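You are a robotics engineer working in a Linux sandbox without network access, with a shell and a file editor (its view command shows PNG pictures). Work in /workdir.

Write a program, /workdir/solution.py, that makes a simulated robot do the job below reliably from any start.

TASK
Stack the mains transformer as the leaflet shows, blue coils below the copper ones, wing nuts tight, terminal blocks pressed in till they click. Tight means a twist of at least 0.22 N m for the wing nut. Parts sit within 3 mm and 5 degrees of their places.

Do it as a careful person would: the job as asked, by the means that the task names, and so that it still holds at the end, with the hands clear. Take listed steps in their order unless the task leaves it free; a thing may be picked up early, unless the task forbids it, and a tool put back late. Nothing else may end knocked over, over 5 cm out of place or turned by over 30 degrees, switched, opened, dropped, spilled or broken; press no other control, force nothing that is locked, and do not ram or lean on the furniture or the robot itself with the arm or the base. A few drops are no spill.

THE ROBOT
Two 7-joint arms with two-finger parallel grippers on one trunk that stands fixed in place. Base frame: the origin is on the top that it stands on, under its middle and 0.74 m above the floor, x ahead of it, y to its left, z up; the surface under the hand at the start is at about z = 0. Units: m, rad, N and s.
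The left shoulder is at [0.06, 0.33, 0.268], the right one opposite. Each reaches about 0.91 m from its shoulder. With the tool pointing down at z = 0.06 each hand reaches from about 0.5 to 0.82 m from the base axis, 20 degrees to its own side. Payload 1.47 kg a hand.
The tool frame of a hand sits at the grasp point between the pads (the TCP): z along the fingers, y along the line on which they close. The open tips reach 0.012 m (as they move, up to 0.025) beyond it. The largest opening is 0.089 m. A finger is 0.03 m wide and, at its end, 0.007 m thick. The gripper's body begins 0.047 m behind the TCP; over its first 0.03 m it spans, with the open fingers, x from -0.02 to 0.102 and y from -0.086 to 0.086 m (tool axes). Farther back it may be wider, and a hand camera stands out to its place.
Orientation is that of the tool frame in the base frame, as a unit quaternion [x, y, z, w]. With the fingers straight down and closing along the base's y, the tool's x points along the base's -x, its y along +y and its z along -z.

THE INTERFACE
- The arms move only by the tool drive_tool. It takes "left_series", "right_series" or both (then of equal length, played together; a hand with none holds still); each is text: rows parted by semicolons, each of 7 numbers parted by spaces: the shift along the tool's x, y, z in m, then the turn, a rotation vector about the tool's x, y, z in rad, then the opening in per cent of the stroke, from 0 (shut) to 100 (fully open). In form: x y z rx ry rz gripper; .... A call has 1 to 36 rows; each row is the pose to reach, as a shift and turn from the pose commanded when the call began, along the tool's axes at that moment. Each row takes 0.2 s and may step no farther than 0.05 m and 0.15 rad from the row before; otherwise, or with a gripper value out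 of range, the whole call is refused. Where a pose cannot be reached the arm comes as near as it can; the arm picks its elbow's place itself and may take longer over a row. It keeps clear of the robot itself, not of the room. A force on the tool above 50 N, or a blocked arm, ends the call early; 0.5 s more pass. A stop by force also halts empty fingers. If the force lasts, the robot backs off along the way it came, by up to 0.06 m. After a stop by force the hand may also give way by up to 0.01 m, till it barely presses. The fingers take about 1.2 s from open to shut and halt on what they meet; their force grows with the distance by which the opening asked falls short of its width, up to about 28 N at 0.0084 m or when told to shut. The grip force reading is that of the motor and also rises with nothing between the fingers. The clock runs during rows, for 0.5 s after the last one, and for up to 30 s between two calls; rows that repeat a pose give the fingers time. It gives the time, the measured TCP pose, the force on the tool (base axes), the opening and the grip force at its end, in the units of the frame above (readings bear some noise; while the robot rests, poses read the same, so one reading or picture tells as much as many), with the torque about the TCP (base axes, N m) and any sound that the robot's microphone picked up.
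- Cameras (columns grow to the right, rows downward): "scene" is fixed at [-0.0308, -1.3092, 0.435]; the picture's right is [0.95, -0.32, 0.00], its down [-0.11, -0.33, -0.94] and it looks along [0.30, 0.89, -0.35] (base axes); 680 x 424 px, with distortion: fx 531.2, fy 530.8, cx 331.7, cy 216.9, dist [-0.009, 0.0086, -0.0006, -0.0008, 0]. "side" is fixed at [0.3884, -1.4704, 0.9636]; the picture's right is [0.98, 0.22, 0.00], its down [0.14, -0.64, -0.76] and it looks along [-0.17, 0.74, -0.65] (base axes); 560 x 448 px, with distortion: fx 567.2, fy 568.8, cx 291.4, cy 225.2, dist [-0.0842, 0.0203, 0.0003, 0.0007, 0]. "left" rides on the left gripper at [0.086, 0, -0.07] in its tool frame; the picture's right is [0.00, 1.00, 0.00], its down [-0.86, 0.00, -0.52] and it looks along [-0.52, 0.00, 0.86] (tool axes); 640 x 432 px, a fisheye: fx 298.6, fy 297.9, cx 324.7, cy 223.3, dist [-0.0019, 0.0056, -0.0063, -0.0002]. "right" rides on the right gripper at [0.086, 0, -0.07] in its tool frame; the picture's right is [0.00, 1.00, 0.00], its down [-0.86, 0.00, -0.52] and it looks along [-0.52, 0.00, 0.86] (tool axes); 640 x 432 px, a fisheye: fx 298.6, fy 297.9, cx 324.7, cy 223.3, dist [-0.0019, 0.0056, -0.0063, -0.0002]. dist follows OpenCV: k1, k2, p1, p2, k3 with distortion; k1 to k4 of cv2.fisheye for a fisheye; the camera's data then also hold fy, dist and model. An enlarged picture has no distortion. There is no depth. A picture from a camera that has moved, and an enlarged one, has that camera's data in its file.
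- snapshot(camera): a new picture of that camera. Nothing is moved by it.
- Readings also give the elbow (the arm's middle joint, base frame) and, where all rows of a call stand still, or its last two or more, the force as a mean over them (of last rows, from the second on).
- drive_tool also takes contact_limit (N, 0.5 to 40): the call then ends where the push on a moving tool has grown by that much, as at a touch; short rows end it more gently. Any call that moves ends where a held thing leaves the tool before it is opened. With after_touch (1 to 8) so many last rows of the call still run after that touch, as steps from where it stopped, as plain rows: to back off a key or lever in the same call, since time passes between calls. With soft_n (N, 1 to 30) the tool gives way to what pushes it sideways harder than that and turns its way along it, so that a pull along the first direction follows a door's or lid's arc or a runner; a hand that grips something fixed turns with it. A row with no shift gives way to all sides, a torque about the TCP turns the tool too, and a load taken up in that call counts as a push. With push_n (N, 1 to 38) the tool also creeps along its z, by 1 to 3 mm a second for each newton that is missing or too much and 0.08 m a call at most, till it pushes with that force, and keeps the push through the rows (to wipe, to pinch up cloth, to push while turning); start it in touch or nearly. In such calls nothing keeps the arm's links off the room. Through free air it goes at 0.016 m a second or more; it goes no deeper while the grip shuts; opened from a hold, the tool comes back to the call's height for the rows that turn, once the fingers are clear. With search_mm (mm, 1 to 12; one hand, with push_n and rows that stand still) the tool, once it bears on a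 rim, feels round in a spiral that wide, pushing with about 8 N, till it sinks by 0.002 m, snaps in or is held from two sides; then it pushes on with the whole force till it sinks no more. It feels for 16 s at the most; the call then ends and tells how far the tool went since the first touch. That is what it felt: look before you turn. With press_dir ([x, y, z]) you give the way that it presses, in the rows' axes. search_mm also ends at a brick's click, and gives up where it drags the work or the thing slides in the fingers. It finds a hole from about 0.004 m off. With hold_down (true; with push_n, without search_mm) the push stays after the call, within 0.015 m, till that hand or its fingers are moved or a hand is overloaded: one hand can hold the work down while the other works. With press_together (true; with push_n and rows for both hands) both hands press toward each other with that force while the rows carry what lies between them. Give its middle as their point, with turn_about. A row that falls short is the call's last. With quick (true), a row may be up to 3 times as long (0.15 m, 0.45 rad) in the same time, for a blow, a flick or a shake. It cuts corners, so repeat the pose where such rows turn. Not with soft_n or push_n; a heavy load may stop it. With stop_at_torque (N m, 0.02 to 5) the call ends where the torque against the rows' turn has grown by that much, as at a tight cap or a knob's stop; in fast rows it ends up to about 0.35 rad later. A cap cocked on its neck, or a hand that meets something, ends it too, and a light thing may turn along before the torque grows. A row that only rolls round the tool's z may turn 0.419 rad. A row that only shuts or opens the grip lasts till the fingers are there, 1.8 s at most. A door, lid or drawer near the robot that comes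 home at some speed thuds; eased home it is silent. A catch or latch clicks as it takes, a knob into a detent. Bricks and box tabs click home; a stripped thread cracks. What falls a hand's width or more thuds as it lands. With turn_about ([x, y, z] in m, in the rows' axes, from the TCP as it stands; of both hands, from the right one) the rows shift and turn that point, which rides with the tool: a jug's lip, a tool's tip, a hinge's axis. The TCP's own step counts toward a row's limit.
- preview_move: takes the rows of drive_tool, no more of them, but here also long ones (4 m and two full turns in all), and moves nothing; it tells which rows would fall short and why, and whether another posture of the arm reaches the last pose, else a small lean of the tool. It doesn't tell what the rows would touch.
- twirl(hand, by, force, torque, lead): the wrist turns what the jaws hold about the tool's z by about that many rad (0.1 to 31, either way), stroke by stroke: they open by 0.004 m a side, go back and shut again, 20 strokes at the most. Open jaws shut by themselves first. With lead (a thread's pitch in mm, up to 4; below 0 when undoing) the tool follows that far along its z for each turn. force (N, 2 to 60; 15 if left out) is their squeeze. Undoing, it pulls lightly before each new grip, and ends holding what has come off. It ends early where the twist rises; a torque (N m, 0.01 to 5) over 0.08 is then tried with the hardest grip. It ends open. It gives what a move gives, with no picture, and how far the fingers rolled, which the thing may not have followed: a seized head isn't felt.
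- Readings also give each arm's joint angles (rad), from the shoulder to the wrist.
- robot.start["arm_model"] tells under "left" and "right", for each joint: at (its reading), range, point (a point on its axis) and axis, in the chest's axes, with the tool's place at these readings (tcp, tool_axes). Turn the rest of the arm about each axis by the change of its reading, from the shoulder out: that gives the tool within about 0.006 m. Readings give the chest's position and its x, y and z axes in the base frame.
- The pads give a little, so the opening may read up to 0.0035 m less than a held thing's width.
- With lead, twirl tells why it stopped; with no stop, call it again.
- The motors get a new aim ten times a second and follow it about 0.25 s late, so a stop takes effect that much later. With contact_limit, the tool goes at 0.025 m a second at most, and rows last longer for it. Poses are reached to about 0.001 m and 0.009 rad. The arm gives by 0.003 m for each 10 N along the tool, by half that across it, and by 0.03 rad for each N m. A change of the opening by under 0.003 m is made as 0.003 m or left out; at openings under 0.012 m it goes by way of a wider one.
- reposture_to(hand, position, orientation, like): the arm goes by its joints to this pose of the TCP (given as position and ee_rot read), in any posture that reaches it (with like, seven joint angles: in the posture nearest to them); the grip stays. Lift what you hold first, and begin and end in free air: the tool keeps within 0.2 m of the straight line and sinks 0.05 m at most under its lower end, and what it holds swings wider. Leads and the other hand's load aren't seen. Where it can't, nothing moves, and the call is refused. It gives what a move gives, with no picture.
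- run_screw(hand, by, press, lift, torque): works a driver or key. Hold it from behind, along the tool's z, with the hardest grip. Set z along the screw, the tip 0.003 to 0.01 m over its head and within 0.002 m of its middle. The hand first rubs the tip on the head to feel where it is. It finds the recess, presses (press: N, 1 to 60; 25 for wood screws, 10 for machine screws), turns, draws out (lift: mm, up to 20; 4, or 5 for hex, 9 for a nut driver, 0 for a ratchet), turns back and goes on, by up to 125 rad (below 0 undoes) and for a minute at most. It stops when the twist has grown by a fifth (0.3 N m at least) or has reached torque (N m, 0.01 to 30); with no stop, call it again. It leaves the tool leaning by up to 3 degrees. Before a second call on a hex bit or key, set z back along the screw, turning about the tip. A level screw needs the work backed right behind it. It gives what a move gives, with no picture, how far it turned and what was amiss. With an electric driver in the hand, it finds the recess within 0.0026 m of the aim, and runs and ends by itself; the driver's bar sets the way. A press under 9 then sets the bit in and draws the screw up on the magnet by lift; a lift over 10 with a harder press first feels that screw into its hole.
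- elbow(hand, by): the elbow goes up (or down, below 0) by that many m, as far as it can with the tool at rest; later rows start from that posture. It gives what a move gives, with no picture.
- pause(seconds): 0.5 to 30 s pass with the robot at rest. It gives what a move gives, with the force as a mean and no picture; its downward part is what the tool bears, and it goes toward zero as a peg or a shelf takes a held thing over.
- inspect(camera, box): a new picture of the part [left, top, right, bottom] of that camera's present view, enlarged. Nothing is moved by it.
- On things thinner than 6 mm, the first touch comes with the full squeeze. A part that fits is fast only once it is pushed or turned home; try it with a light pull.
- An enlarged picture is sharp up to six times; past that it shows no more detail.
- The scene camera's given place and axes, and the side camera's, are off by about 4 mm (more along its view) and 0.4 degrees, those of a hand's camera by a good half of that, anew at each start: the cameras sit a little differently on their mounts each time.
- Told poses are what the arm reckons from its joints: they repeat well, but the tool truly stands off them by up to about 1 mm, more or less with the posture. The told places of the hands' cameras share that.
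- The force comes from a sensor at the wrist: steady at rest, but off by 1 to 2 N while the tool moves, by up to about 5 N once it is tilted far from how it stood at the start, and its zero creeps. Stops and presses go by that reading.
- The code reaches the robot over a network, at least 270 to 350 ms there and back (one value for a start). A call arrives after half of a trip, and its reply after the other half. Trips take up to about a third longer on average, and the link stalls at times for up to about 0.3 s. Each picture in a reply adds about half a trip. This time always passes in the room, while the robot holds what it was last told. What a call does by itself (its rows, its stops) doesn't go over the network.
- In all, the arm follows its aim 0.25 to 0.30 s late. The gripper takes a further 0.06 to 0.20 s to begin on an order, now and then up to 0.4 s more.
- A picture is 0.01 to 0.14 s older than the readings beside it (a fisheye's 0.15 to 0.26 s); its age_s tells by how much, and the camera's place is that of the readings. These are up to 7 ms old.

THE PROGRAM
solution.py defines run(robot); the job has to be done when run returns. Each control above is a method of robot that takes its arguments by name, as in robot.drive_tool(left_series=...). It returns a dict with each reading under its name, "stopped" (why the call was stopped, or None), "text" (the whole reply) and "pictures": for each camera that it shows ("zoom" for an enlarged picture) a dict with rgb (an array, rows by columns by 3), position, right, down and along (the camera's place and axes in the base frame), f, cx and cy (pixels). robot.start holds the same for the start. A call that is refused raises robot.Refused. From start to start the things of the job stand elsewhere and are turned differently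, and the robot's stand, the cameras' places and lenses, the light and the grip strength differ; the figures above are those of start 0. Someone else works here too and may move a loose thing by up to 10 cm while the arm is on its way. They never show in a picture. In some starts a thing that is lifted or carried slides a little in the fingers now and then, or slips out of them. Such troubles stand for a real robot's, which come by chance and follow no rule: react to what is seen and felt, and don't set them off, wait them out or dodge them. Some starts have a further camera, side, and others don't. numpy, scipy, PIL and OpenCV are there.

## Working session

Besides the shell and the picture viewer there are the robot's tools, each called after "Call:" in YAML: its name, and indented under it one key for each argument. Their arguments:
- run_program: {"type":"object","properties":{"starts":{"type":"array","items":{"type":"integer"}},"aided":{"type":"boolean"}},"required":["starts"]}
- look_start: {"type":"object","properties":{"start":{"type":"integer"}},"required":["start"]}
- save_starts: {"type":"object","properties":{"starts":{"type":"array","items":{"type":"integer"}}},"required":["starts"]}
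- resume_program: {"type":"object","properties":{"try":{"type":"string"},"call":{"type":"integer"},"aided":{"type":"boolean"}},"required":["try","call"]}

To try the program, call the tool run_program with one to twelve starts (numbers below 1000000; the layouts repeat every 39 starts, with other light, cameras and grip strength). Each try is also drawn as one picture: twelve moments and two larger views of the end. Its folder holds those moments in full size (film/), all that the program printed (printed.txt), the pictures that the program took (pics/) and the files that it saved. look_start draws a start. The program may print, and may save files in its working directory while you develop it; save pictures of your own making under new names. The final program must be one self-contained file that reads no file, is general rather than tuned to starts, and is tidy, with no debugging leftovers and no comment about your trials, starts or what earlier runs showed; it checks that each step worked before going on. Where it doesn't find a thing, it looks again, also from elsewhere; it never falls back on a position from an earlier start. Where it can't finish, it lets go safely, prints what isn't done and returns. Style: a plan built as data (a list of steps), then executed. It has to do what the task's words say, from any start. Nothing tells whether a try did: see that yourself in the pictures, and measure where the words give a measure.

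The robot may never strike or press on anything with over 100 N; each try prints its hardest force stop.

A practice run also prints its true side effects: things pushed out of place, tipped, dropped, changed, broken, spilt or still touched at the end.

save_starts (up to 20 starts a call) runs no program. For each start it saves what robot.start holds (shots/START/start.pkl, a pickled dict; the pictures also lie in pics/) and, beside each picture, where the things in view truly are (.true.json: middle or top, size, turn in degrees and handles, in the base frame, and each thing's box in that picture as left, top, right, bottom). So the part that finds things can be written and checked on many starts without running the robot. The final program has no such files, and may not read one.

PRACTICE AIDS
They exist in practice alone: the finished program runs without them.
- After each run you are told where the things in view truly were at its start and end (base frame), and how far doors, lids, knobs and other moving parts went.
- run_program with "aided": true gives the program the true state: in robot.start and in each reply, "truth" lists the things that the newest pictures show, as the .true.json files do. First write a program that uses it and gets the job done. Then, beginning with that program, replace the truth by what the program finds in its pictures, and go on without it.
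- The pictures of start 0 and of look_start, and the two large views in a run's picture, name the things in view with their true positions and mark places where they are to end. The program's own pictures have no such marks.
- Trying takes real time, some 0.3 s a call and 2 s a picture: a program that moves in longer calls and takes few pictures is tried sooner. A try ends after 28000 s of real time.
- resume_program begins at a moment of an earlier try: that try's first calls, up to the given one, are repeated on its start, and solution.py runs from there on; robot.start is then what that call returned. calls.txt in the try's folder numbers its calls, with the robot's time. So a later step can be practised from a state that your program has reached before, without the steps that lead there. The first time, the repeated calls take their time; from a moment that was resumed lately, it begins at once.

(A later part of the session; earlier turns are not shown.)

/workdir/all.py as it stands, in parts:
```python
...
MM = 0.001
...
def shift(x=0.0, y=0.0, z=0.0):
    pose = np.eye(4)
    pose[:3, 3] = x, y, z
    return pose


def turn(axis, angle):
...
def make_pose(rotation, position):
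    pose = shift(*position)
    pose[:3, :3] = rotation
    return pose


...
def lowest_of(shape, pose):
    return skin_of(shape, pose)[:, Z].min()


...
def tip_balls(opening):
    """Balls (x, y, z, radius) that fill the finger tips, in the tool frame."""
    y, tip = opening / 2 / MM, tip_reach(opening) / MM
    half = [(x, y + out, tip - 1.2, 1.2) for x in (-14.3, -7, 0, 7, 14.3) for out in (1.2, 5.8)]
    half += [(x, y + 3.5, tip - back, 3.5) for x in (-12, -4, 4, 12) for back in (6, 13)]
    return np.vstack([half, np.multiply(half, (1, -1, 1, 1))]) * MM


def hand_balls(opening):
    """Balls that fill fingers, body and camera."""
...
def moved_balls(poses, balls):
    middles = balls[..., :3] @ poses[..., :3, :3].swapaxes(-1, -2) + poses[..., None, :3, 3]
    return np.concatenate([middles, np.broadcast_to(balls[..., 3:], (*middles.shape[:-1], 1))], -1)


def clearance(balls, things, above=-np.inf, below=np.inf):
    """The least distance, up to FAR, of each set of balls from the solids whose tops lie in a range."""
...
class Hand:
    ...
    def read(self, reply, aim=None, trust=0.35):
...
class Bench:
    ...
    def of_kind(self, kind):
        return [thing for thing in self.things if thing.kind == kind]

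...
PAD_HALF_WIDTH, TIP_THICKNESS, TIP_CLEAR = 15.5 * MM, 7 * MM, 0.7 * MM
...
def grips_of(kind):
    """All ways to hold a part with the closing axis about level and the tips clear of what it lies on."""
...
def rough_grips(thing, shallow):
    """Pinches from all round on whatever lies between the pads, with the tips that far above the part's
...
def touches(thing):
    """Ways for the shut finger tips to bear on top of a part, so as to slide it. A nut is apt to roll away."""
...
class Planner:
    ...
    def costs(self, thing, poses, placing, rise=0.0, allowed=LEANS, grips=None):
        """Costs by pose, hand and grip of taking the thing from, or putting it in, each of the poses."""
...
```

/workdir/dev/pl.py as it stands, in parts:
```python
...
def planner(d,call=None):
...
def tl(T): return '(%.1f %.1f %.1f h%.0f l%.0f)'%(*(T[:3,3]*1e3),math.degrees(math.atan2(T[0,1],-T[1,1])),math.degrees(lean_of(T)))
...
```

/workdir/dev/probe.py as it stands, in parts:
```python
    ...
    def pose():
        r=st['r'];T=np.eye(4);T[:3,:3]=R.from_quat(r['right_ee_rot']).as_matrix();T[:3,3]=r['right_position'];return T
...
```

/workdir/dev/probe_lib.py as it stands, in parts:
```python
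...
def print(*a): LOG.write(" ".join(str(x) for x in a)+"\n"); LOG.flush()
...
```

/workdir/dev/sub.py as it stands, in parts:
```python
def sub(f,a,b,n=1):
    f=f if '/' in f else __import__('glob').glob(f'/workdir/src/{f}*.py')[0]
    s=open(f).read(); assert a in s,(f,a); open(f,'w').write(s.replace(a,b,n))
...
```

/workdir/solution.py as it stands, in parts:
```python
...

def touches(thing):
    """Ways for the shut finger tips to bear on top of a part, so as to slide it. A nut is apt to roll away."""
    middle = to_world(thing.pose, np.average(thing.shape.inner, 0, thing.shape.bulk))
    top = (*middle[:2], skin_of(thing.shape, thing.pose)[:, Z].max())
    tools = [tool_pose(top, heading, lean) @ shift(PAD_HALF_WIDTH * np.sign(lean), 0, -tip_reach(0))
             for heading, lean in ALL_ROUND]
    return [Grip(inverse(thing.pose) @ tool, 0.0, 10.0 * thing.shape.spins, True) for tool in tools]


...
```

```bash
cd /workdir && sed -n '/    def lower(self/,/^    def [a-km-z]/p' src/d_arm.py; sed -n '/^def tip_balls/,/^def moved_balls/p' src/*.py; sed -n '/    def calibrate(self/,/^    def [a-bd-z]/p' src/g_worker.py; sed -n '/^class Worker/,/^    def [a-z]/p' src/g_worker.py; sed -n '/    def seek(self/,/^    def [a-rt-z]/p' src/g_worker.py
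```

```text
    def lower(self, pose, limit, step, way=UP):
        """Comes straight down to the pose until the push grows by limit; tells how far short of it that was."""
        height = (self.aim - pose)[:3, 3] @ way
        top = raised(pose, height, way)
        rows = between(self.aim, top, 1 * MM, 0.02) + between(top, pose, max(step, height / 24))
        stopped = self.drive(rows[-ROWS_A_CALL:], 0.1, contact_limit=limit)
        if "blocked" in str(stopped):
            self.follow([raised(self.aim, 15 * MM, way)])
            raise Blocked(f"the {self.name} arm met something on its way down")
        short = (self.pose - pose)[:3, 3] @ way
        if stopped and gap_between(self.pose, raised(pose, short, way)) < 1.5 * MM:
            self.aim = raised(pose, short, way)
        return short

    def sink(self, pose, limit, step):
def tip_balls(opening):
    """Balls (x, y, z, radius) that fill the finger tips, in the tool frame."""
    y, tip = opening / 2 / MM, tip_reach(opening) / MM
    half = [(x, y + out, tip - 1.2, 1.2) for x in (-14.3, -7, 0, 7, 14.3) for out in (1.2, 5.8)]
    half += [(x, y + 3.5, tip - back, 3.5) for x in (-12, -4, 4, 12) for back in (6, 13)]
    return np.vstack([half, np.multiply(half, (1, -1, 1, 1))]) * MM


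def hand_balls(opening):
    """Balls that fill fingers, body and camera."""
    y, tip = opening / 2 / MM, tip_reach(opening) / MM
    half = [(x, y + 3.5, tip - back, 3.5) for x in (-12, 12) for back in (22, 31, 40)]
    half += [(x, y + 7, tip - back, 7) for x in (-4, 4) for back in (21, 32, 43)]
    half += [(x, y + out, tip - back, 13) for x in (-3, 3) for out, back in ((12, 53), (24, 65), (36, 79))]
    half += [(x, y, -53, 6) for x in (-15.5, -5, 5, 15.5, 24) for y in (4, 12, 21, 31)]
    half += [(x, y, -87, 5.5) for x in (-33, -42, -51) for y in (5, 16)]
    half += [(0, 11, -68, 20), (0, 32, -68, 20), (0, 26, -95, 28), (0, 15, -140, 40),
             (-42, 10, -101, 16), (-42, 10, -120, 16)]
    middle = [(93, 0, -83, 25), (50, 0, -122, 12), (64, 0, -112, 12), (78, 0, -103, 12),
              (0, 0, -190, 54), (0, 0, -255, 78)]
    return np.vstack([tip_balls(opening), np.vstack([half, np.multiply(half, (1, -1, 1, 1)), middle]) * MM])


def load_balls(shape):
    """Balls that fill a carried part, in its own frame."""
    radius = max(shape.half_sizes.min(), 7 * MM)
    ticks = [np.linspace(-1, 1, math.ceil(half / radius)) * max(half - radius, 0) for half in shape.half_sizes]
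    return np.array([(*middle, 1.3 * radius) for middle in itertools.product(*ticks)])


def moved_balls(poses, balls):
    def calibrate(self, hand):
        """Fits the camera's mount to views of one thing from several sides."""
        def remoteness(thing):
            return abs(polar(thing.pose, hand.arm.base)[0] - 0.42)

        things = [thing for thing in self.bench.besides(*self.bench.fitted)
                  if thing.kind in ("core", *LANDMARKS) and remoteness(thing) < 0.17]
        for thing in sorted(things, key=lambda thing: remoteness(thing) - 2 * thing.shape.radius)[:2]:
            if hand.calibrated:
                break
            others = self.bench.besides(thing)
            pictures = self.look_round(hand, thing.pose[:3, 3] + 0.03 * UP, NEAR_BY, 2.2 * thing.shape.radius + 0.02)
            if len(pictures) > 2:
                pose = fit_mount(thing, pictures, others)
                hand.calibrated = min(support(thing.shape, pose, [each], others) for each in pictures) > SEEN_SUPPORT
                thing.pose, hand.mount_error = (pose, hand.mount_error) if hand.calibrated else (thing.pose, np.eye(4))

    def measure(self, thing, pictures, play, spans, least=SEEN_SUPPORT):
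class Worker:
    def __init__(self, robot):
        self.robot, self.bench = robot, Bench()
        self.hands = {name: Hand(robot, name) for name in ("right", "left")}
        self.planner = Planner(self.bench, list(self.hands.values()))
        self.parked = set()

    # ---- getting about

    def travel(self, hand, pose, onward=()):
    def seek(self, kind, near):
        """Finds one more thing of the kind, and makes sure of it from close by. A faint fit counts only near."""
        best = Thing(kind, near)
        for guesses in self.clues(kind, near):
            for guess in guesses:
                fit = self.look_closely(kind, guess.pose)
                if fit.score > best.score and (fit.score > 0.7 * fit.shape.crisp or gap_between(fit.pose, near) < 0.2):
                    best = fit
                if best.score > 0.85 * best.shape.crisp:
                    break
            if best.score > 0.7 * best.shape.crisp:
                break
        if best.score < FAINT_SUPPORT:
            raise GiveUp(f"a {kind} is nowhere to be seen")
        best.sure = True
        self.bench.things.append(best)
        return best

    def find_again(self, thing):
```

```bash
cd /workdir && grep -n -E "LEG nut|> drag|TROUBLE|LOCATE.*nut|FIND (nut|board)" runs/048_start35/log.txt | cut -c1-220 | head -30; L=$(grep -n "> drag" runs/048_start35/log.txt | head -1 | cut -d: -f1); [ -n "$L" ] && sed -n "$((L-1)),$((L+9))p" runs/048_start35/log.txt | cut -c1-220; echo; grep -c "> drag" runs/*/log.txt | grep -v ":0" | tail -20
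```

```text
27:[50 122 218s] FIND board ['(322.3 -497.4 -0.0 y89.9 t0.0) 1.06']
36:[50 122 361s] FIND nut ['(279.2 -523.2 18.0 y172.2 t0.0) 0.82']
54:[89 239 417s] FIND board []
63:[89 239 453s] FIND nut ['(217.9 -495.4 8.0 y-16.4 t0.0) 0.67']
441:[526 1151 1158s] LEG nut (217.9 -495.4 8.0 y-16.4 t0.0) right w0 (210.3 -492.1 43.8 h-0 l-15) -> (160.8 -541.6 43.8 h-0 l-15) stop 10.6s
442:[526 1151 1158s]  > drag
458:[555 1253 1256s] LOCATE#81 nut guess (210.9 -497.6 9.2 y-11.4 t16.3) -> (210.9 -497.3 8.0 y-11.5 t18.3) slant 0 s0.90 4 views 10s None
459:[555 1253 1261s] LEG nut (210.9 -497.3 8.0 y-11.5 t18.3) right w0 (204.1 -489.6 43.8 h-30 l-15) -> (177.3 -554.3 43.8 h-30 l-15) stop 4.3s
460:[555 1253 1261s]  > drag
476:[584 1363 1350s] LOCATE#83 nut guess (211.3 -497.9 9.1 y-12.0 t18.0) -> (210.9 -497.7 8.0 y-11.6 t18.3) slant 0 s0.88 4 views 12s None
477:[584 1363 1354s] LEG nut (210.9 -497.7 8.0 y-11.6 t18.3) right w0 (207.3 -486.8 43.8 h-60 l-15) -> (180.5 -551.5 43.8 h-60 l-15) stop 3.9s
478:[584 1363 1354s]  > drag
494:[613 1470 1431s] LOCATE#85 nut guess (210.7 -498.4 8.5 y-10.4 t15.6) -> (210.8 -498.0 8.0 y-11.4 t18.3) slant 0 s0.83 4 views 12s None
495:[613 1470 1435s] LEG nut (210.8 -498.0 8.0 y-11.4 t18.3) right w0 (210.4 -494.3 45.1 h-15 l-30) -> (183.6 -559.0 45.1 h-15 l-30) stop 4.4s
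496:[613 1470 1435s]  > drag
513:[643 1582 1526s] LOCATE#87 nut guess (210.6 -498.8 7.9 y-10.1 t15.6) -> (210.6 -498.2 8.0 y-11.4 t18.3) slant 0 s0.84 4 views 14s None
514:[643 1582 1532s] LEG nut (210.6 -498.2 8.0 y-11.4 t18.3) right w0 (210.5 -494.0 45.1 h-45 l-30) -> (183.7 -558.7 45.1 h-45 l-30) stop 5.5s
515:[643 1582 1532s]  > drag
532:[673 1699 1621s] LOCATE#89 nut guess (210.8 -498.0 8.7 y-10.6 t15.8) -> (210.6 -497.5 8.0 y-11.6 t18.3) slant 0 s0.84 4 views 15s None
533:[673 1699 1625s] LEG nut (210.6 -497.5 8.0 y-11.6 t18.3) right w0 (210.2 -494.4 45.1 h15 l-30) -> (183.4 -559.1 45.1 h15 l-30) stop 4.4s
534:[673 1699 1625s]  > drag
551:[703 1822 1729s] LOCATE#91 nut guess (210.7 -498.3 9.3 y-10.4 t14.9) -> (210.5 -498.1 8.0 y-12.0 t18.3) slant 0 s0.82 4 views 22s None
552:[703 1822 1741s] LEG nut (210.5 -498.1 8.0 y-12.0 t18.3) right w26 (216.9 -498.8 37.9 h180 l15) -> (414.2 -105.3 37.9 h30 l15) stop 11.4s
580:[724 1888 1768s] TROUBLE in put : the nut is not seen where it was put
595:[752 1983 1871s] LOCATE#103 nut guess (418.6 -97.5 4.6 y-118.9 t16.9) -> (417.7 -97.5 8.0 y-119.2 t18.3) slant 0 s0.85 4 views 14s None
596:[752 1983 1876s] LEG nut (417.7 -97.5 8.0 y-119.2 t18.3) right w39 (414.3 -93.4 27.5 h151 l-0) -> (424.3 -88.5 26.5 h-101 l62) stop 5.4s
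624:[775 2064 1909s] LEG nut (420.5 -96.7 10.5 y0.0 t0.0) left w39 (420.5 -96.7 28.8 h-90 l-0) -> (359.0 -205.1 174.1 h-47 l0) last 0.6s
737:[884 2288 2197s] LEG nut (279.2 -523.2 18.0 y172.2 t0.0) right w39 (280.0 -517.4 39.5 h82 l-30) -> (486.2 -554.8 28.5 h-30 l31) stop 2.6s
744:[890 2312 2205s] TROUBLE in take : the nut lies a little differently
745:[890 2312 2209s] LEG nut (280.8 -523.9 18.0 y173.2 t18.3) right w39 (283.3 -519.2 37.4 h83 l-0) -> (495.7 -577.0 26.5 h79 l62) stop 4.0s
[526 1151 1158s] LEG nut (217.9 -495.4 8.0 y-16.4 t0.0) right w0 (210.3 -492.1 43.8 h-0 l-15) -> (160.8 -541.6 43.8 h-0 l-15) stop 10.6s
[526 1151 1158s]  > drag
[528 1163 1161s]    . drive r 16  (209.5 -491.7 79.1 h-0 l-15) op 0.0 g22 F [-0.2, 1.1, 0.2] Tz 0.06 Q-0.4,-0.5,-0.3,2.9,-0.4,0.9,-0.4 e55  
[529 1168 1163s]    . drive r 25 {'contact_limit': 2} (210.1 -492.3 43.4 h-0 l-15) op 0.0 g21 F [-0.2, 1.4, 1.5] Tz 0.06 Q-0.4,-0.3,-0.3,2.9,-0.4,0.7,-0.4 e56 stopped in row 21 (right): contact's line, as far along as th
[530 1174 1166s]    . drive r 24 {'push_n': 4, 'press_dir': [0.25881904510252063, -1.224622537754227e-16, 0.9659258262890681]} (161.6 -542.0 27.6 h-0 l-15) op 0.0 g22 F [1.2, 2.9, 3.7] Tz 0.07 Q-0.6,-0.2,-0.5,2.9,-0.6,0.
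[531 1175 1166s]    . drive r 2  (160.2 -541.5 61.6 h-0 l-15) op 0.0 g22 F [0.0, 1.2, 0.2] Tz 0.06 Q-0.6,-0.4,-0.5,2.9,-0.6,0.8,-0.5 e56  
[531 1175 1166s]  > seek
[533 1180 1168s]    . drive r 16  (190.4 -519.0 319.0 h51 l-0) op 88.8 g0 F [-0.8, 0.8, 0.2] Tz 0.01 Q-0.2,-1.0,-0.4,2.4,-0.3,1.6,-1.4 e47  
[536 1186 1171s]    . drive r 23  (196.5 -557.3 334.7 h-23 l26) op 88.8 g0 F [-2.2, 0.4, 0.6] Tz 0.02 Q-0.7,-1.2,-0.4,2.6,-0.1,1.2,-0.5 e43  
[539 1192 1174s]    . drive r 20  (165.4 -577.9 418.9 h-97 l-0) op 88.8 g0 F [-1.0, 1.0, 0.4] Tz 0.01 Q-1.1,-0.6,-0.1,2.0,-0.0,1.7,0.6 e54  
[542 1197 1176s]    . drive r 14  (136.4 -550.0 315.4 h-172 l-9) op 88.8 g0 F [-1.2, 0.8, 0.3] Tz -0.02 Q-1.5,-0.9,0.1,2.5,0.2,1.5,1.5 e50  

runs/046_start62/log.txt:4
runs/047_start60/log.txt:1
runs/047_start61/log.txt:10
runs/047_start63/log.txt:1
runs/047_start67/log.txt:1
runs/047_start79/log.txt:1
runs/047_start82/log.txt:6
runs/047_start83/log.txt:1
runs/047_start98/log.txt:5
runs/048_start100/log.txt:3
runs/048_start121/log.txt:6
runs/048_start35/log.txt:6
runs/048_start36/log.txt:2
runs/048_start38/log.txt:4
runs/049_start102/log.txt:1
runs/049_start139/log.txt:3
runs/049_start85/log.txt:1
runs/052_start122/log.txt:1
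runs/052_start151/log.txt:1
runs/052_start160/log.txt:5
```

```bash
cd /workdir && for r in 048_start35 047_start61 047_start82 047_start98 048_start100 048_start121 048_start38 049_start139 052_start160 052_start122 048_start36; do echo "== $r"; grep -E "LEG .* w0 " runs/$r/log.txt | cut -c1-150; done; grep -A4 "> drag" runs/048_start35/log.txt | grep -E "contact_limit|push_n" | sed "s/'press_dir[^}]*//" | cut -c1-140; sed -n 552,562p runs/048_start35/log.txt | cut -c1-170
```

```text
== 048_start35
[526 1151 1158s] LEG nut (217.9 -495.4 8.0 y-16.4 t0.0) right w0 (210.3 -492.1 43.8 h-0 l-15) -> (160.8 -541.6 43.8 h-0 l-15) stop 10.6s
[555 1253 1261s] LEG nut (210.9 -497.3 8.0 y-11.5 t18.3) right w0 (204.1 -489.6 43.8 h-30 l-15) -> (177.3 -554.3 43.8 h-30 l-15) stop 4.3s
[584 1363 1354s] LEG nut (210.9 -497.7 8.0 y-11.6 t18.3) right w0 (207.3 -486.8 43.8 h-60 l-15) -> (180.5 -551.5 43.8 h-60 l-15) stop 3.9s
[613 1470 1435s] LEG nut (210.8 -498.0 8.0 y-11.4 t18.3) right w0 (210.4 -494.3 45.1 h-15 l-30) -> (183.6 -559.0 45.1 h-15 l-30) stop 4.4s
[643 1582 1532s] LEG nut (210.6 -498.2 8.0 y-11.4 t18.3) right w0 (210.5 -494.0 45.1 h-45 l-30) -> (183.7 -558.7 45.1 h-45 l-30) stop 5.5s
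[673 1699 1625s] LEG nut (210.6 -497.5 8.0 y-11.6 t18.3) right w0 (210.2 -494.4 45.1 h15 l-30) -> (183.4 -559.1 45.1 h15 l-30) stop 4.4s
== 047_start61
[751 1708 1552s] LEG nut (204.4 -335.7 8.0 y5.5 t18.3) left w0 (196.7 -336.6 43.8 h30 l-15) -> (169.9 -271.9 43.8 h30 l-15) stop 9.9s
[1336 3478 2757s] LEG nut (190.1 -648.9 12.0 y-91.2 t13.1) right w0 (189.4 -648.5 48.1 h-90 l-0) -> (216.2 -583.8 48.1 h-90 l-0) stop 4.6s
[1868 5087 3821s] LEG nut (218.3 -589.7 16.0 y-93.3 t16.3) right w0 (217.8 -588.9 53.9 h-60 l-0) -> (282.5 -562.1 53.9 h-60 l-0) stop 6.7s
[1872 5120 3836s] LEG nut (218.3 -589.7 16.0 y-93.3 t16.3) right w0 (217.8 -588.9 53.9 h-30 l-0) -> (282.5 -562.1 53.9 h-30 l-0) stop 6.9s
[1876 5132 3847s] LEG nut (218.3 -589.7 16.0 y-93.3 t16.3) right w0 (217.8 -588.9 53.9 h-90 l-0) -> (282.5 -562.1 53.9 h-90 l-0) stop 6.6s
[2398 6760 4950s] LEG nut (199.9 -316.2 13.8 y37.6 t25.3) left w0 (200.5 -317.3 55.6 h45 l-30) -> (187.1 -349.7 55.6 h45 l-30) stop 7.9s
[2442 6908 5044s] LEG nut (200.7 -317.5 10.5 y-140.8 t0.0) left w0 (192.1 -317.5 48.2 h0 l-15) -> (165.3 -252.8 48.2 h0 l-15) stop 5.6s
[2988 8715 6277s] LEG nut (200.4 -314.9 10.0 y27.4 t22.3) left w0 (196.7 -323.6 50.4 h60 l-15) -> (169.9 -258.9 50.4 h60 l-15) stop 6.9s
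[3042 8884 6378s] LEG nut (201.1 -317.9 10.5 y-141.9 t0.0) left w0 (200.0 -318.2 49.5 h15 l-30) -> (173.2 -253.5 49.5 h15 l-30) stop 6.2s
[3553 10596 7528s] LEG nut (219.0 -563.2 13.0 y177.2 t41.0) right w0 (221.3 -563.0 55.4 h-45 l-0) -> (270.8 -612.5 55.4 h-45 l-0) stop 9.9s
== 047_start82
[471 1056 895s] LEG copper coil (78.6 -227.2 14.0 y6.5 t0.0) left w0 (77.8 -228.0 57.0 h45 l-30) -> (77.8 -193.0 57.0 h45 l-30) stop 12.2s
[481 1087 916s] LEG copper coil (78.6 -227.2 14.0 y6.5 t0.0) right w0 (78.3 -228.3 57.0 h75 l-30) -> (78.3 -193.3 57.0 h75 l-30) stop 10.9s
[603 1408 1106s] LEG copper coil (110.9 -414.4 14.0 y13.8 t0.0) right w0 (110.4 -413.4 57.0 h-60 l-30) -> (137.2 -478.1 57.0 h-60 l-30) stop 8.4s
[606 1424 1117s] LEG copper coil (110.9 -414.4 14.0 y13.8 t0.0) right w0 (117.1 -412.7 56.3 h-165 l45) -> (143.9 -477.4 56.3 h-165 l45) stop 6.9s
[612 1439 1129s] LEG copper coil (110.9 -414.4 14.0 y13.8 t0.0) right w0 (107.7 -420.0 56.3 h60 l45) -> (134.5 -484.6 56.3 h60 l45) stop 6.7s
[1172 2596 2126s] LEG terminal (63.1 -121.2 9.0 y33.8 t0.0) left w0 (55.5 -116.6 45.9 h-30 l-15) -> (120.2 -143.4 45.9 h-30 l-15) stop 14.9s
== 047_start98
[539 1132 1033s] LEG nut (237.1 -369.0 18.0 y-88.7 t18.3) left w0 (238.4 -377.2 53.8 h-105 l15) -> (265.1 -312.6 53.8 h-105 l15) stop 13.9s
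[576 1264 1151s] LEG nut (237.4 -368.9 19.1 y-89.5 t18.3) left w0 (238.6 -377.2 54.8 h75 l-15) -> (265.4 -312.5 54.8 h75 l-15) stop 8.6s
[614 1406 1290s] LEG nut (238.2 -365.6 18.0 y-89.0 t18.3) right w0 (240.6 -365.2 55.1 h-15 l-30) -> (265.3 -340.5 55.1 h-15 l-30) stop 7.4s
[659 1551 1460s] LEG nut (229.9 -369.5 13.7 y101.6 t32.6) left w0 (231.7 -371.2 55.7 h-90 l30) -> (281.2 -420.7 55.7 h-90 l30) stop 57.8s
[695 1708 1607s] LEG nut (245.5 -380.1 11.2 y52.3 t40.5) right w0 (241.0 -377.0 52.3 h-30 l-15) -> (290.5 -426.5 52.3 h-30 l-15) stop 11.8s
== 048_start100
[1044 2377 2273s] LEG terminal (94.8 -240.4 9.0 y-170.2 t0.0) left w0 (94.3 -241.7 47.2 h60 l-30) -> (159.0 -214.9 47.2 h60 l-30) stop 15.2s
[1056 2424 2314s] LEG terminal (94.8 -240.4 9.0 y-170.2 t0.0) right w0 (101.3 -240.7 46.5 h180 l45) -> (101.3 -205.7 46.5 h180 l45) stop 15.7s
[1066 2460 2339s] LEG terminal (94.8 -240.4 9.0 y-170.2 t0.0) left w0 (101.6 -229.0 43.9 h-120 l60) -> (128.4 -164.3 43.9 h-120 l60) stop 14.5s
== 048_start121
[369 868 869s] LEG copper coil (81.7 -226.9 14.0 y6.5 t0.0) left w0 (81.1 -227.9 57.0 h60 l-30) -> (81.1 -192.9 57.0 h60 l-30) stop 13.0s
[449 1066 1009s] LEG copper coil (5.0 -215.2 14.0 y95.9 t0.1) right w0 (5.8 -216.0 57.1 h135 l-30) -> (-58.9 -189.2 57.1 h135 l-30) stop 14.0s
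[517 1287 1174s] LEG copper coil (113.5 -413.7 14.0 y13.5 t0.0) right w0 (113.0 -412.7 57.0 h-60 l-30) -> (139.7 -477.3 57.0 h-60 l-30) stop 10.8s
[525 1311 1194s] LEG copper coil (113.5 -413.7 14.0 y13.5 t0.0) right w0 (119.7 -412.0 56.3 h-165 l45) -> (146.5 -476.7 56.3 h-165 l45) stop 10.7s
[531 1326 1211s] LEG copper coil (113.5 -413.7 14.0 y13.5 t0.0) right w0 (110.3 -419.2 56.3 h60 l45) -> (137.1 -483.9 56.3 h60 l45) stop 10.6s
[1170 2626 2283s] LEG terminal (65.6 -121.0 9.0 y-146.9 t0.0) left w0 (58.3 -117.0 45.9 h-30 l-15) -> (122.9 -143.8 45.9 h-30 l-15) stop 20.4s
== 048_start38
[263 596 674s] LEG yoke (170.2 -247.6 12.0 y78.5 t0.0) left w0 (161.9 -245.4 51.6 h-15 l-15) -> (135.1 -180.7 51.6 h-15 l-15) stop 10.9s
[276 631 699s] LEG yoke (170.2 -247.6 12.0 y78.5 t0.0) left w0 (161.9 -249.8 51.6 h15 l-15) -> (135.1 -185.2 51.6 h15 l-15) stop 10.2s
[282 646 719s] LEG yoke (170.2 -247.6 12.0 y78.5 t0.0) left w0 (164.1 -253.7 51.6 h45 l-15) -> (137.3 -189.0 51.6 h45 l-15) stop 14.1s
[288 663 741s] LEG yoke (170.2 -247.6 12.0 y78.5 t0.0) left w0 (169.1 -247.6 52.9 h-0 l-30) -> (119.6 -198.1 52.9 h-0 l-30) stop 15.7s
== 049_start139
[771 1570 1473s] LEG terminal (94.6 -239.7 9.0 y-167.4 t0.0) left w0 (94.1 -240.9 47.2 h60 l-30) -> (158.8 -214.2 47.2 h60 l-30) stop 13.9s
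[783 1613 1513s] LEG terminal (94.6 -239.7 9.0 y-167.4 t0.0) right w0 (101.1 -240.0 46.5 h180 l45) -> (101.1 -205.0 46.5 h180 l45) stop 17.1s
[798 1651 1546s] LEG terminal (94.6 -239.7 9.0 y-167.4 t0.0) left w0 (101.4 -228.2 43.9 h-120 l60) -> (128.2 -163.6 43.9 h-120 l60) stop 16.1s
== 052_start160
[269 603 629s] LEG copper coil (77.8 -226.4 14.0 y8.0 t0.0) right w0 (77.5 -227.5 57.0 h75 l-30) -> (77.5 -192.5 57.0 h75 l-30) stop 11.6s
[366 870 775s] LEG copper coil (109.6 -413.2 14.0 y12.9 t0.0) right w0 (109.0 -412.3 57.0 h-60 l-30) -> (135.8 -476.9 57.0 h-60 l-30) stop 8.0s
[372 894 789s] LEG copper coil (109.6 -413.2 14.0 y12.9 t0.0) right w0 (115.8 -411.6 56.3 h-165 l45) -> (142.5 -476.3 56.3 h-165 l45) stop 6.7s
[378 908 804s] LEG copper coil (109.6 -413.2 14.0 y12.9 t0.0) right w0 (105.0 -417.8 56.3 h45 l45) -> (131.8 -482.5 56.3 h45 l45) stop 8.7s
[985 2225 1853s] LEG terminal (63.2 -119.4 9.0 y32.9 t0.0) left w0 (55.6 -114.9 45.9 h-30 l-15) -> (120.3 -141.7 45.9 h-30 l-15) stop 15.5s
== 052_start122
[795 1646 1640s] LEG terminal (86.7 -443.1 9.0 y-39.2 t0.0) right w0 (86.6 -441.8 47.2 h-75 l-30) -> (113.4 -506.5 47.2 h-75 l-30) stop 30.7s
== 048_start36
[843 1820 1734s] LEG terminal (165.7 -366.2 9.0 y-88.9 t0.0) left w0 (165.0 -366.8 47.2 h30 l-30) -> (165.0 -296.8 47.2 h30 l-30) stop 20.5s
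[853 1850 1765s] LEG terminal (165.7 -366.2 9.0 y-88.9 t0.0) right w0 (165.0 -365.6 47.2 h-30 l-30) -> (191.8 -430.3 47.2 h-30 l-30) stop 20.0s
[529 1168 1163s]    . drive r 25 {'contact_limit': 2} (210.1 -492.3 43.4 h-0 l-15) op 0.0 g21 F [-0.2, 1.4, 1.5] Tz 0.06 Q-0.4,-0.3,-0.3,2.9
[530 1174 1166s]    . drive r 24 {'push_n': 4, } (161.6 -542.0 27.6 h-0 l-15) op 0.0 g22 F [1.2, 2.9, 3.7] Tz 0.07 Q-0.6,-0.2,-0.5,2.9,-0.6,
[558 1279 1267s]    . drive r 25 {'contact_limit': 2} (204.2 -490.4 42.8 h-30 l-15) op 0.0 g22 F [-0.2, 1.4, 0.8] Tz 0.07 Q-0.9,-0.3,0.1,2.9
[559 1285 1270s]    . drive r 24 {'push_n': 4, } (177.1 -554.8 27.5 h-30 l-15) op 0.0 g22 F [0.9, 3.4, 4.2] Tz 0.08 Q-1.0,-0.1,-0.0,2.8,-0.2
[587 1389 1361s]    . drive r 25 {'contact_limit': 2} (207.5 -487.0 42.9 h-60 l-15) op 0.0 g22 F [-0.6, 1.6, 1.3] Tz 0.02 Q-1.4,-0.3,0.6,2.9
[588 1395 1363s]    . drive r 24 {'push_n': 4, } (181.1 -551.4 27.6 h-60 l-15) op 0.0 g22 F [0.3, 4.6, 5.1] Tz 0.05 Q-1.6,-0.1,0.5,2.8,0.1,0
[616 1498 1443s]    . drive r 25 {'contact_limit': 2} (210.0 -494.7 44.0 h-15 l-30) op 0.0 g20 F [0.4, 1.9, 1.7] Tz 0.16 Q-2.1,-0.5,1.5,2.7,
[617 1503 1445s]    . drive r 24 {'push_n': 4, } (183.1 -559.3 31.1 h-15 l-30) op 0.0 g21 F [0.5, 1.8, 0.7] Tz 0.16 Q-2.5,-0.5,1.8,2.6,0.3,0
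[647 1614 1541s]    . drive r 25 {'contact_limit': 2} (210.5 -494.0 43.9 h-45 l-30) op 0.0 g22 F [-0.1, 1.9, 1.7] Tz 0.13 Q-0.8,-0.0,-0.1,2.
[648 1620 1543s]    . drive r 24 {'push_n': 4, } (184.3 -559.1 28.8 h-45 l-30) op 0.0 g22 F [0.2, 1.8, 0.8] Tz 0.15 Q-0.8,0.1,-0.2,2.5,-0.1,
[677 1736 1635s]    . drive r 25 {'contact_limit': 2} (210.8 -494.3 43.9 h15 l-30) op 0.0 g21 F [0.0, 1.2, 2.3] Tz 0.09 Q-1.1,-0.1,0.6,2.8,-
[678 1742 1637s]    . drive r 24 {'push_n': 4, } (183.4 -559.3 35.2 h15 l-30) op 0.0 g22 F [0.2, 1.2, 1.2] Tz 0.11 Q-1.2,-0.0,0.4,2.8,-0.6,0
[703 1822 1741s] LEG nut (210.5 -498.1 8.0 y-12.0 t18.3) right w26 (216.9 -498.8 37.9 h180 l15) -> (414.2 -105.3 37.9 h30 l15) stop 11.4s
[705 1848 1747s]    . drive r 13  (217.3 -498.9 107.7 h180 l15) op 37.6 g0 F [-0.3, 1.3, 1.3] Tz 0.08 Q-1.9,-1.3,1.2,2.8,0.9,1.5,1.6 e35  
[706 1848 1748s]   measure#92 nut True s1.13 (210.6 -497.8 8.0 y-11.5 t18.3) moved [ 0.06  0.25 -0.  ] 0.5deg
[706 1848 1748s]   measure#93 nut True s0.85 (210.6 -497.8 8.0 y-11.0 t0.0) moved [ 0.09  0.25 -0.  ] 1.0deg
[706 1848 1748s]   measure#94 nut False s0.53 (210.5 -498.1 8.0 y-12.0 t18.3) moved [0. 0. 0.] 0.0deg
[707 1850 1748s]    . drive r 2  (216.9 -498.6 82.8 h-180 l15) op 37.6 g0 F [-0.3, 1.3, 1.3] Tz 0.08 Q-1.9,-1.3,1.3,2.8,1.0,1.4,1.6 e35  
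[708 1854 1750s]    . drive r 15 {'contact_limit': 3} (217.6 -498.8 41.6 h-179 l15) op 37.6 g0 F [-0.2, 1.2, 1.2] Tz 0.07 Q-1.8,-0.7,1.4,2.9,0.7,0.9,1.9 e50  
[709 1856 1750s]    . drive r 5 {'contact_limit': 2} (217.4 -499.2 38.4 h-179 l15) op 37.6 g0 F [-0.3, 1.3, 1.2] Tz 0.08 Q-1.8,-0.7,1.4,2.9,0.7,0.8,1.9 e50  
[710 1858 1751s]    . drive r 2  (217.3 -499.1 37.4 h-179 l15) op 13.6 g27 F [-0.3, 1.2, 1.4] Tz 0.08 Q-1.8,-0.7,1.4,2.9,0.7,0.8,1.9 e50  
[711 1860 1752s]    . drive r 2  (217.5 -498.5 78.2 h-179 l15) op 13.6 g27 F [-0.3, 1.3, 0.9] Tz 0.07 Q-1.7,-0.8,1.2,2.9,0.6,1.0,1.9 e49  
[711 1860 1752s]  > put
```

```bash
cd /workdir && cat > dev/c74.py <<'EOF'
exec(open('/workdir/dev/pl.py').read())
import time,sys
p,st=planner('048_start35',703)
nut=min(p.bench.of_kind('nut'),key=lambda t:abs(t.pose[0,3]-.21))
base=nut.pose.copy()
x,y,a=[(217.9,-495.4,-5),(214,-496,0),(210.5,-498.1,0),(205,-501,7)][int(sys.argv[1])]
nut.pose=shift(x*MM,y*MM,0)@turn(Z,math.radians(a))@make_pose(base[:3,:3],(0,0,base[2,3]))
height = 2 * (nut.pose[2, 3] - lowest_of(nut.shape, nut.pose))
out=['== %s %s'%(x,y)]
sets=[('own',grips_of('nut')),('touch',touches(nut))]+[('rough%.2f'%s,rough_grips(nut,TIP_CLEAR+s*height)) for s in (0,.3,.55)]
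for name,grips in sets:
    c=p.costs(nut,[nut.pose],False,grips=grips)[0]
    for i in np.argsort(c.ravel())[:4 if 'rough' in name else 1]:
        h,g=np.unravel_index(i,c.shape);g_=grips[g];tool=nut.pose@g_.tool
        tips=clearance(moved_balls(tool,np.vstack([tip_balls(g_.width),hand_balls(g_.width+.012)])),p.bench.of_kind('board'))
        out.append('%s %s %.1f (grip %.1f) w%.0f %s board %.1f'%(name,p.hands[h].name,c[h,g],g_.cost/2,g_.width*1e3,tl(tool),tips*1e3))
print('\n'.join(out))
EOF
nproc; for k in 0 1 2 3; do python3 dev/c74.py $k > /tmp/c$k.txt 2>&1 & done; wait; cat /tmp/c[0-3].txt
```

```text
2
== 217.9 -495.4
own right inf (grip 0.2) w39 (225.6 -483.1 -3.3 h73 l-90) board -23.3
touch right 6.1 (grip 5.0) w0 (210.3 -492.1 43.8 h0 l-15) board 10.4
rough0.00 right inf (grip 3.7) w28 (226.7 -496.2 30.2 h0 l-30) board -4.2
rough0.00 right inf (grip 3.6) w28 (224.1 -496.2 29.1 h0 l-15) board -5.9
rough0.00 right inf (grip 3.3) w28 (221.5 -496.2 25.9 h0 l0) board -6.7
rough0.00 right inf (grip 3.6) w28 (216.0 -496.2 28.9 h0 l15) board -2.9
rough0.30 right 15.3 (grip 4.0) w30 (213.2 -498.5 34.2 h15 l45) board 0.1
rough0.30 left inf (grip 4.1) w24 (219.7 -477.2 34.4 h-90 l45) board -3.9
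rough0.30 left inf (grip 4.0) w28 (221.2 -480.8 31.6 h-90 l60) board -3.9
rough0.30 left inf (grip 4.0) w32 (214.5 -489.9 33.7 h-75 l-15) board -4.0
rough0.55 right 10.2 (grip 1.1) w16 (229.1 -500.3 38.2 h-45 l-15) board 0.0
rough0.55 right 12.1 (grip 2.9) w20 (227.5 -498.0 38.0 h-30 l-15) board -0.2
rough0.55 right 13.1 (grip 3.8) w22 (225.7 -497.4 38.0 h-15 l-15) board -0.1
rough0.55 right 13.5 (grip 4.1) w26 (223.4 -496.5 37.9 h0 l-15) board -0.1
== 214 -496
own right inf (grip 0.2) w39 (220.6 -483.1 -3.3 h78 l-90) board -23.3
touch right 5.9 (grip 5.0) w0 (206.4 -490.4 43.8 h-15 l-15) board 11.4
rough0.00 right inf (grip 3.7) w26 (223.7 -496.5 30.2 h-0 l-30) board -1.2
rough0.00 right inf (grip 3.6) w26 (221.1 -496.5 29.2 h-0 l-15) board -4.2
rough0.00 right inf (grip 3.4) w26 (218.4 -496.5 25.9 h-0 l0) board -6.7
rough0.00 right inf (grip 3.6) w26 (211.9 -496.5 29.0 h-0 l15) board -1.6
rough0.30 right 14.1 (grip 4.1) w28 (210.4 -498.6 34.3 h15 l45) board 1.2
rough0.30 left inf (grip 3.9) w28 (214.6 -490.2 33.8 h-75 l15) board -4.2
rough0.30 left inf (grip 4.0) w28 (212.6 -484.4 35.1 h-75 l30) board -3.9
rough0.30 left inf (grip 4.1) w24 (209.4 -478.5 34.4 h-75 l45) board -3.4
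rough0.55 right 10.2 (grip 1.1) w18 (225.8 -498.9 38.2 h-30 l-15) board 0.0
rough0.55 right 12.0 (grip 2.7) w22 (221.9 -497.3 38.0 h-15 l-15) board -0.1
rough0.55 right 12.6 (grip 2.7) w22 (221.9 -497.3 38.0 h165 l15) board -0.1
rough0.55 right 13.5 (grip 4.1) w26 (220.3 -496.7 37.9 h-0 l-15) board -0.1
== 210.5 -498.1
own right inf (grip 0.2) w39 (217.1 -485.2 -3.3 h78 l-90) board -23.3
touch right 5.8 (grip 5.0) w0 (203.8 -490.4 43.8 h-30 l-15) board 11.8
rough0.00 right 12.0 (grip 3.7) w26 (220.2 -498.6 30.2 h-0 l-30) board 1.1
rough0.00 right 12.8 (grip 3.7) w26 (220.2 -498.6 30.2 h180 l30) board 1.1
rough0.00 right 13.6 (grip 3.8) w30 (206.1 -500.7 29.4 h15 l45) board 1.4
rough0.00 right 14.7 (grip 3.8) w30 (218.7 -497.3 29.4 h-165 l45) board 0.0
rough0.30 right 5.8 (grip 4.0) w26 (221.9 -498.8 35.1 h-0 l-30) board 1.7
rough0.30 right 6.6 (grip 4.0) w26 (221.9 -498.8 35.1 h180 l30) board 1.7
rough0.30 right 7.4 (grip 4.0) w24 (227.3 -499.0 34.4 h180 l45) board 1.8
rough0.30 right 7.7 (grip 4.1) w28 (206.9 -500.7 34.3 h15 l45) board 2.9
rough0.55 right 5.8 (grip 4.1) w26 (216.8 -498.8 37.9 h-0 l-15) board 1.8
rough0.55 right 6.1 (grip 4.1) w26 (216.8 -498.8 37.9 h180 l15) board 1.8
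rough0.55 right 10.2 (grip 1.1) w18 (222.3 -501.0 38.2 h-30 l-15) board 0.0
rough0.55 right 11.3 (grip 1.1) w18 (222.3 -501.0 38.2 h150 l15) board 0.0
== 205 -501
own right inf (grip 0.2) w39 (210.0 -487.3 -3.3 h85 l-90) board -23.3
touch right 5.8 (grip 5.0) w0 (199.2 -491.4 43.8 h-45 l-15) board 14.7
rough0.00 right 4.6 (grip 2.9) w24 (213.9 -501.0 29.2 h-0 l-15) board 3.0
rough0.00 right 4.7 (grip 3.1) w24 (215.8 -501.0 30.5 h-0 l-30) board 4.6
rough0.00 right 4.9 (grip 2.9) w24 (213.9 -501.0 29.2 h180 l15) board 3.0
rough0.00 right 5.4 (grip 3.1) w24 (215.8 -501.0 30.5 h180 l30) board 4.6
rough0.30 right 5.4 (grip 3.9) w24 (213.2 -501.0 34.1 h-0 l-15) board 4.3
rough0.30 right 5.5 (grip 4.0) w24 (217.4 -501.1 35.3 h-0 l-30) board 5.7
rough0.30 right 5.7 (grip 3.9) w24 (213.2 -501.0 34.1 h180 l15) board 4.3
rough0.30 right 5.7 (grip 3.9) w28 (209.5 -500.8 33.8 h15 l-15) board 2.2
rough0.55 right 5.6 (grip 4.1) w24 (213.2 -501.1 38.0 h-0 l-15) board 5.3
rough0.55 right 5.8 (grip 4.1) w24 (213.2 -501.1 38.0 h180 l15) board 5.3
rough0.55 right 6.0 (grip 4.1) w28 (210.7 -500.9 37.9 h15 l-15) board 1.8
rough0.55 right 6.2 (grip 4.1) w28 (210.7 -500.9 37.9 h-165 l15) board 1.8
```

```bash
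cd /workdir && cp solution.py solution_054.py && python3 - <<'EOF'
exec(open('/workdir/dev/sub.py').read())
sub('f_planner','''def touches(thing):
    """Ways for the shut finger tips to bear on top of a part, so as to slide it. A nut is apt to roll away."""''','''def touches(thing, tries):
    """Ways for the shut finger tips to bear on top of a part, so as to slide it. They are apt to slip off a nut,
    so every try that has left it in its corner speaks against them."""''') if False else None
EOF
cat dev/sub.py; grep -n "touches(" src/*.py; sed -n '/    def put(self/,/^    def [a-oq-z]/p' src/g_worker.py; sed -n '/    def align(self/,/^    def [b-z]/p' src/g_worker.py; sed -n '/    def measure_load(self/,/^    def [a-ln-z]/p' src/g_worker.py
```

```text
def sub(f,a,b,n=1):
    f=f if '/' in f else __import__('glob').glob(f'/workdir/src/{f}*.py')[0]
    s=open(f).read(); assert a in s,(f,a); open(f,'w').write(s.replace(a,b,n))
def cut(f,a,z,b):
    "replace from the start of a up to (not including) z"
    f=f if '/' in f else __import__('glob').glob(f'/workdir/src/{f}*.py')[0]
    s=open(f).read(); i=s.index(a); j=s.index(z,i+1) if z else len(s); open(f,'w').write(s[:i]+b+s[j:])
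src/f_planner.py:133:def touches(thing):
src/f_planner.py:247:                   for grips in (grips_of(thing.kind), touches(thing), *rough) if grips]
    def put(self, leg):
        """Lowers the load into its seat. Where the finger tips touch first, it is let go from there."""
        hand, seat, thing = leg.hand, leg.seat, leg.thing
        self.align(leg)
        tool = self.enter(hand, seat) if seat.rise > 6 * MM else seat.place @ inverse(hand.in_hand)
        if seat.rise > 12 * MM or not seat.holder:
            hand.sink(raised(tool, 5 * MM), 7, 4 * MM)
        short = hand.sink(raised(tool, -1.5 * MM), 3, 1 * MM) - 1.5 * MM
        tips = moved_balls(tool, tip_balls(hand.opening))
        overhang = max(floor_of(thing.shape, seat.place) - (tips[:, 2] - tips[:, 3]).min(), 0)
        if seat.holder and short > 3 * MM + overhang * (not thing.shape.spins):
            raise Trouble(f"the {thing.kind} stops short of its seat")
        self.let_go(leg)
        if not (leg.last and thing.shape.spins):
            if not self.look_at(hand, thing) or leg.last and not seat.holds(thing):
                raise Lost(f"the {thing.kind} is not seen where it was put")

    @staticmethod
    def let_go(leg):
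    def align(self, leg):
        """Brings the load just above its seat, and measures both once more."""
        hand, seat, holder = leg.hand, leg.seat, leg.seat.holder
        for _ in range(3):
            tool = seat.place @ inverse(hand.in_hand)
            height = seat.rise + HOVER * (1 if holder else 3)
            self.travel(hand, raised(tool, height), [raised(tool, seat.rise / 2), tool])
            expected = inverse(seat.place) @ hand.load.pose
            if not self.measure_load(hand) and holder:
                raise Trouble(f"the {hand.load.kind} is not seen in the fingers")
            if holder:
                picture, others = self.seat_picture(leg), self.bench.besides(holder)
                if len(picture.visible_edges(holder.shape, holder.pose, others)) > 40 and (
                        support(holder.shape, holder.pose, [picture], others) < 0.2):
                    raise Moved(f"the {holder.kind} has moved")
                self.measure_holder(holder, [*leg.views, picture])
            change = to_twist(inverse(expected) @ inverse(seat.place) @ hand.load.pose)
            if np.linalg.norm(change * (1, 1, 1, 0.03, 0.03, 0.03)) < 1.2 * MM:
                return

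    def enter(self, hand, seat):
    def measure_load(self, hand):
        """Fits the load in the fingers, and tells whether it is seen there."""
        thing, gripped = hand.load, hand.pose @ hand.gripped
        picture = hand.zoom(gripped[:3, 3], 2 * thing.shape.radius + 0.02)
        pose, score, slid = fit_load(thing.shape, gripped, picture, self.bench.besides(thing))
        if score > SEEN_SUPPORT:
            thing.pose, hand.in_hand = pose, inverse(hand.pose) @ pose
            hand.gripped = hand.in_hand if slid else hand.gripped
        return score > SEEN_SUPPORT

    def measure_holder(self, holder, pictures, widest=15 * MM):
        """Fits what a part goes onto. It stands level, but each arm sees it a little differently."""
        fitted, before = self.bench.fitted, holder.pose
        level = fitted[holder].pose[2, 3] if holder in fitted else 0.0
        holder.pose = shift(*before[:2, 3], level) @ turn(Z, math.atan2(before[1, 0], before[0, 0]))
        if not any(self.measure(holder, pictures, STANDING, (span, span, 0, 0, 0, 6 * span), least)
                   for span, least in ((3.6 * MM, SEEN_SUPPORT), (widest, KNOWN_SUPPORT))):
            raise Moved(f"the {holder.kind} is not seen where it was")
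        for thing, seat in fitted.items():
            if seat.holder is holder:
                thing.pose = holder.pose @ inverse(before) @ thing.pose

    # ---- taking and putting

    def take(self, leg):
```

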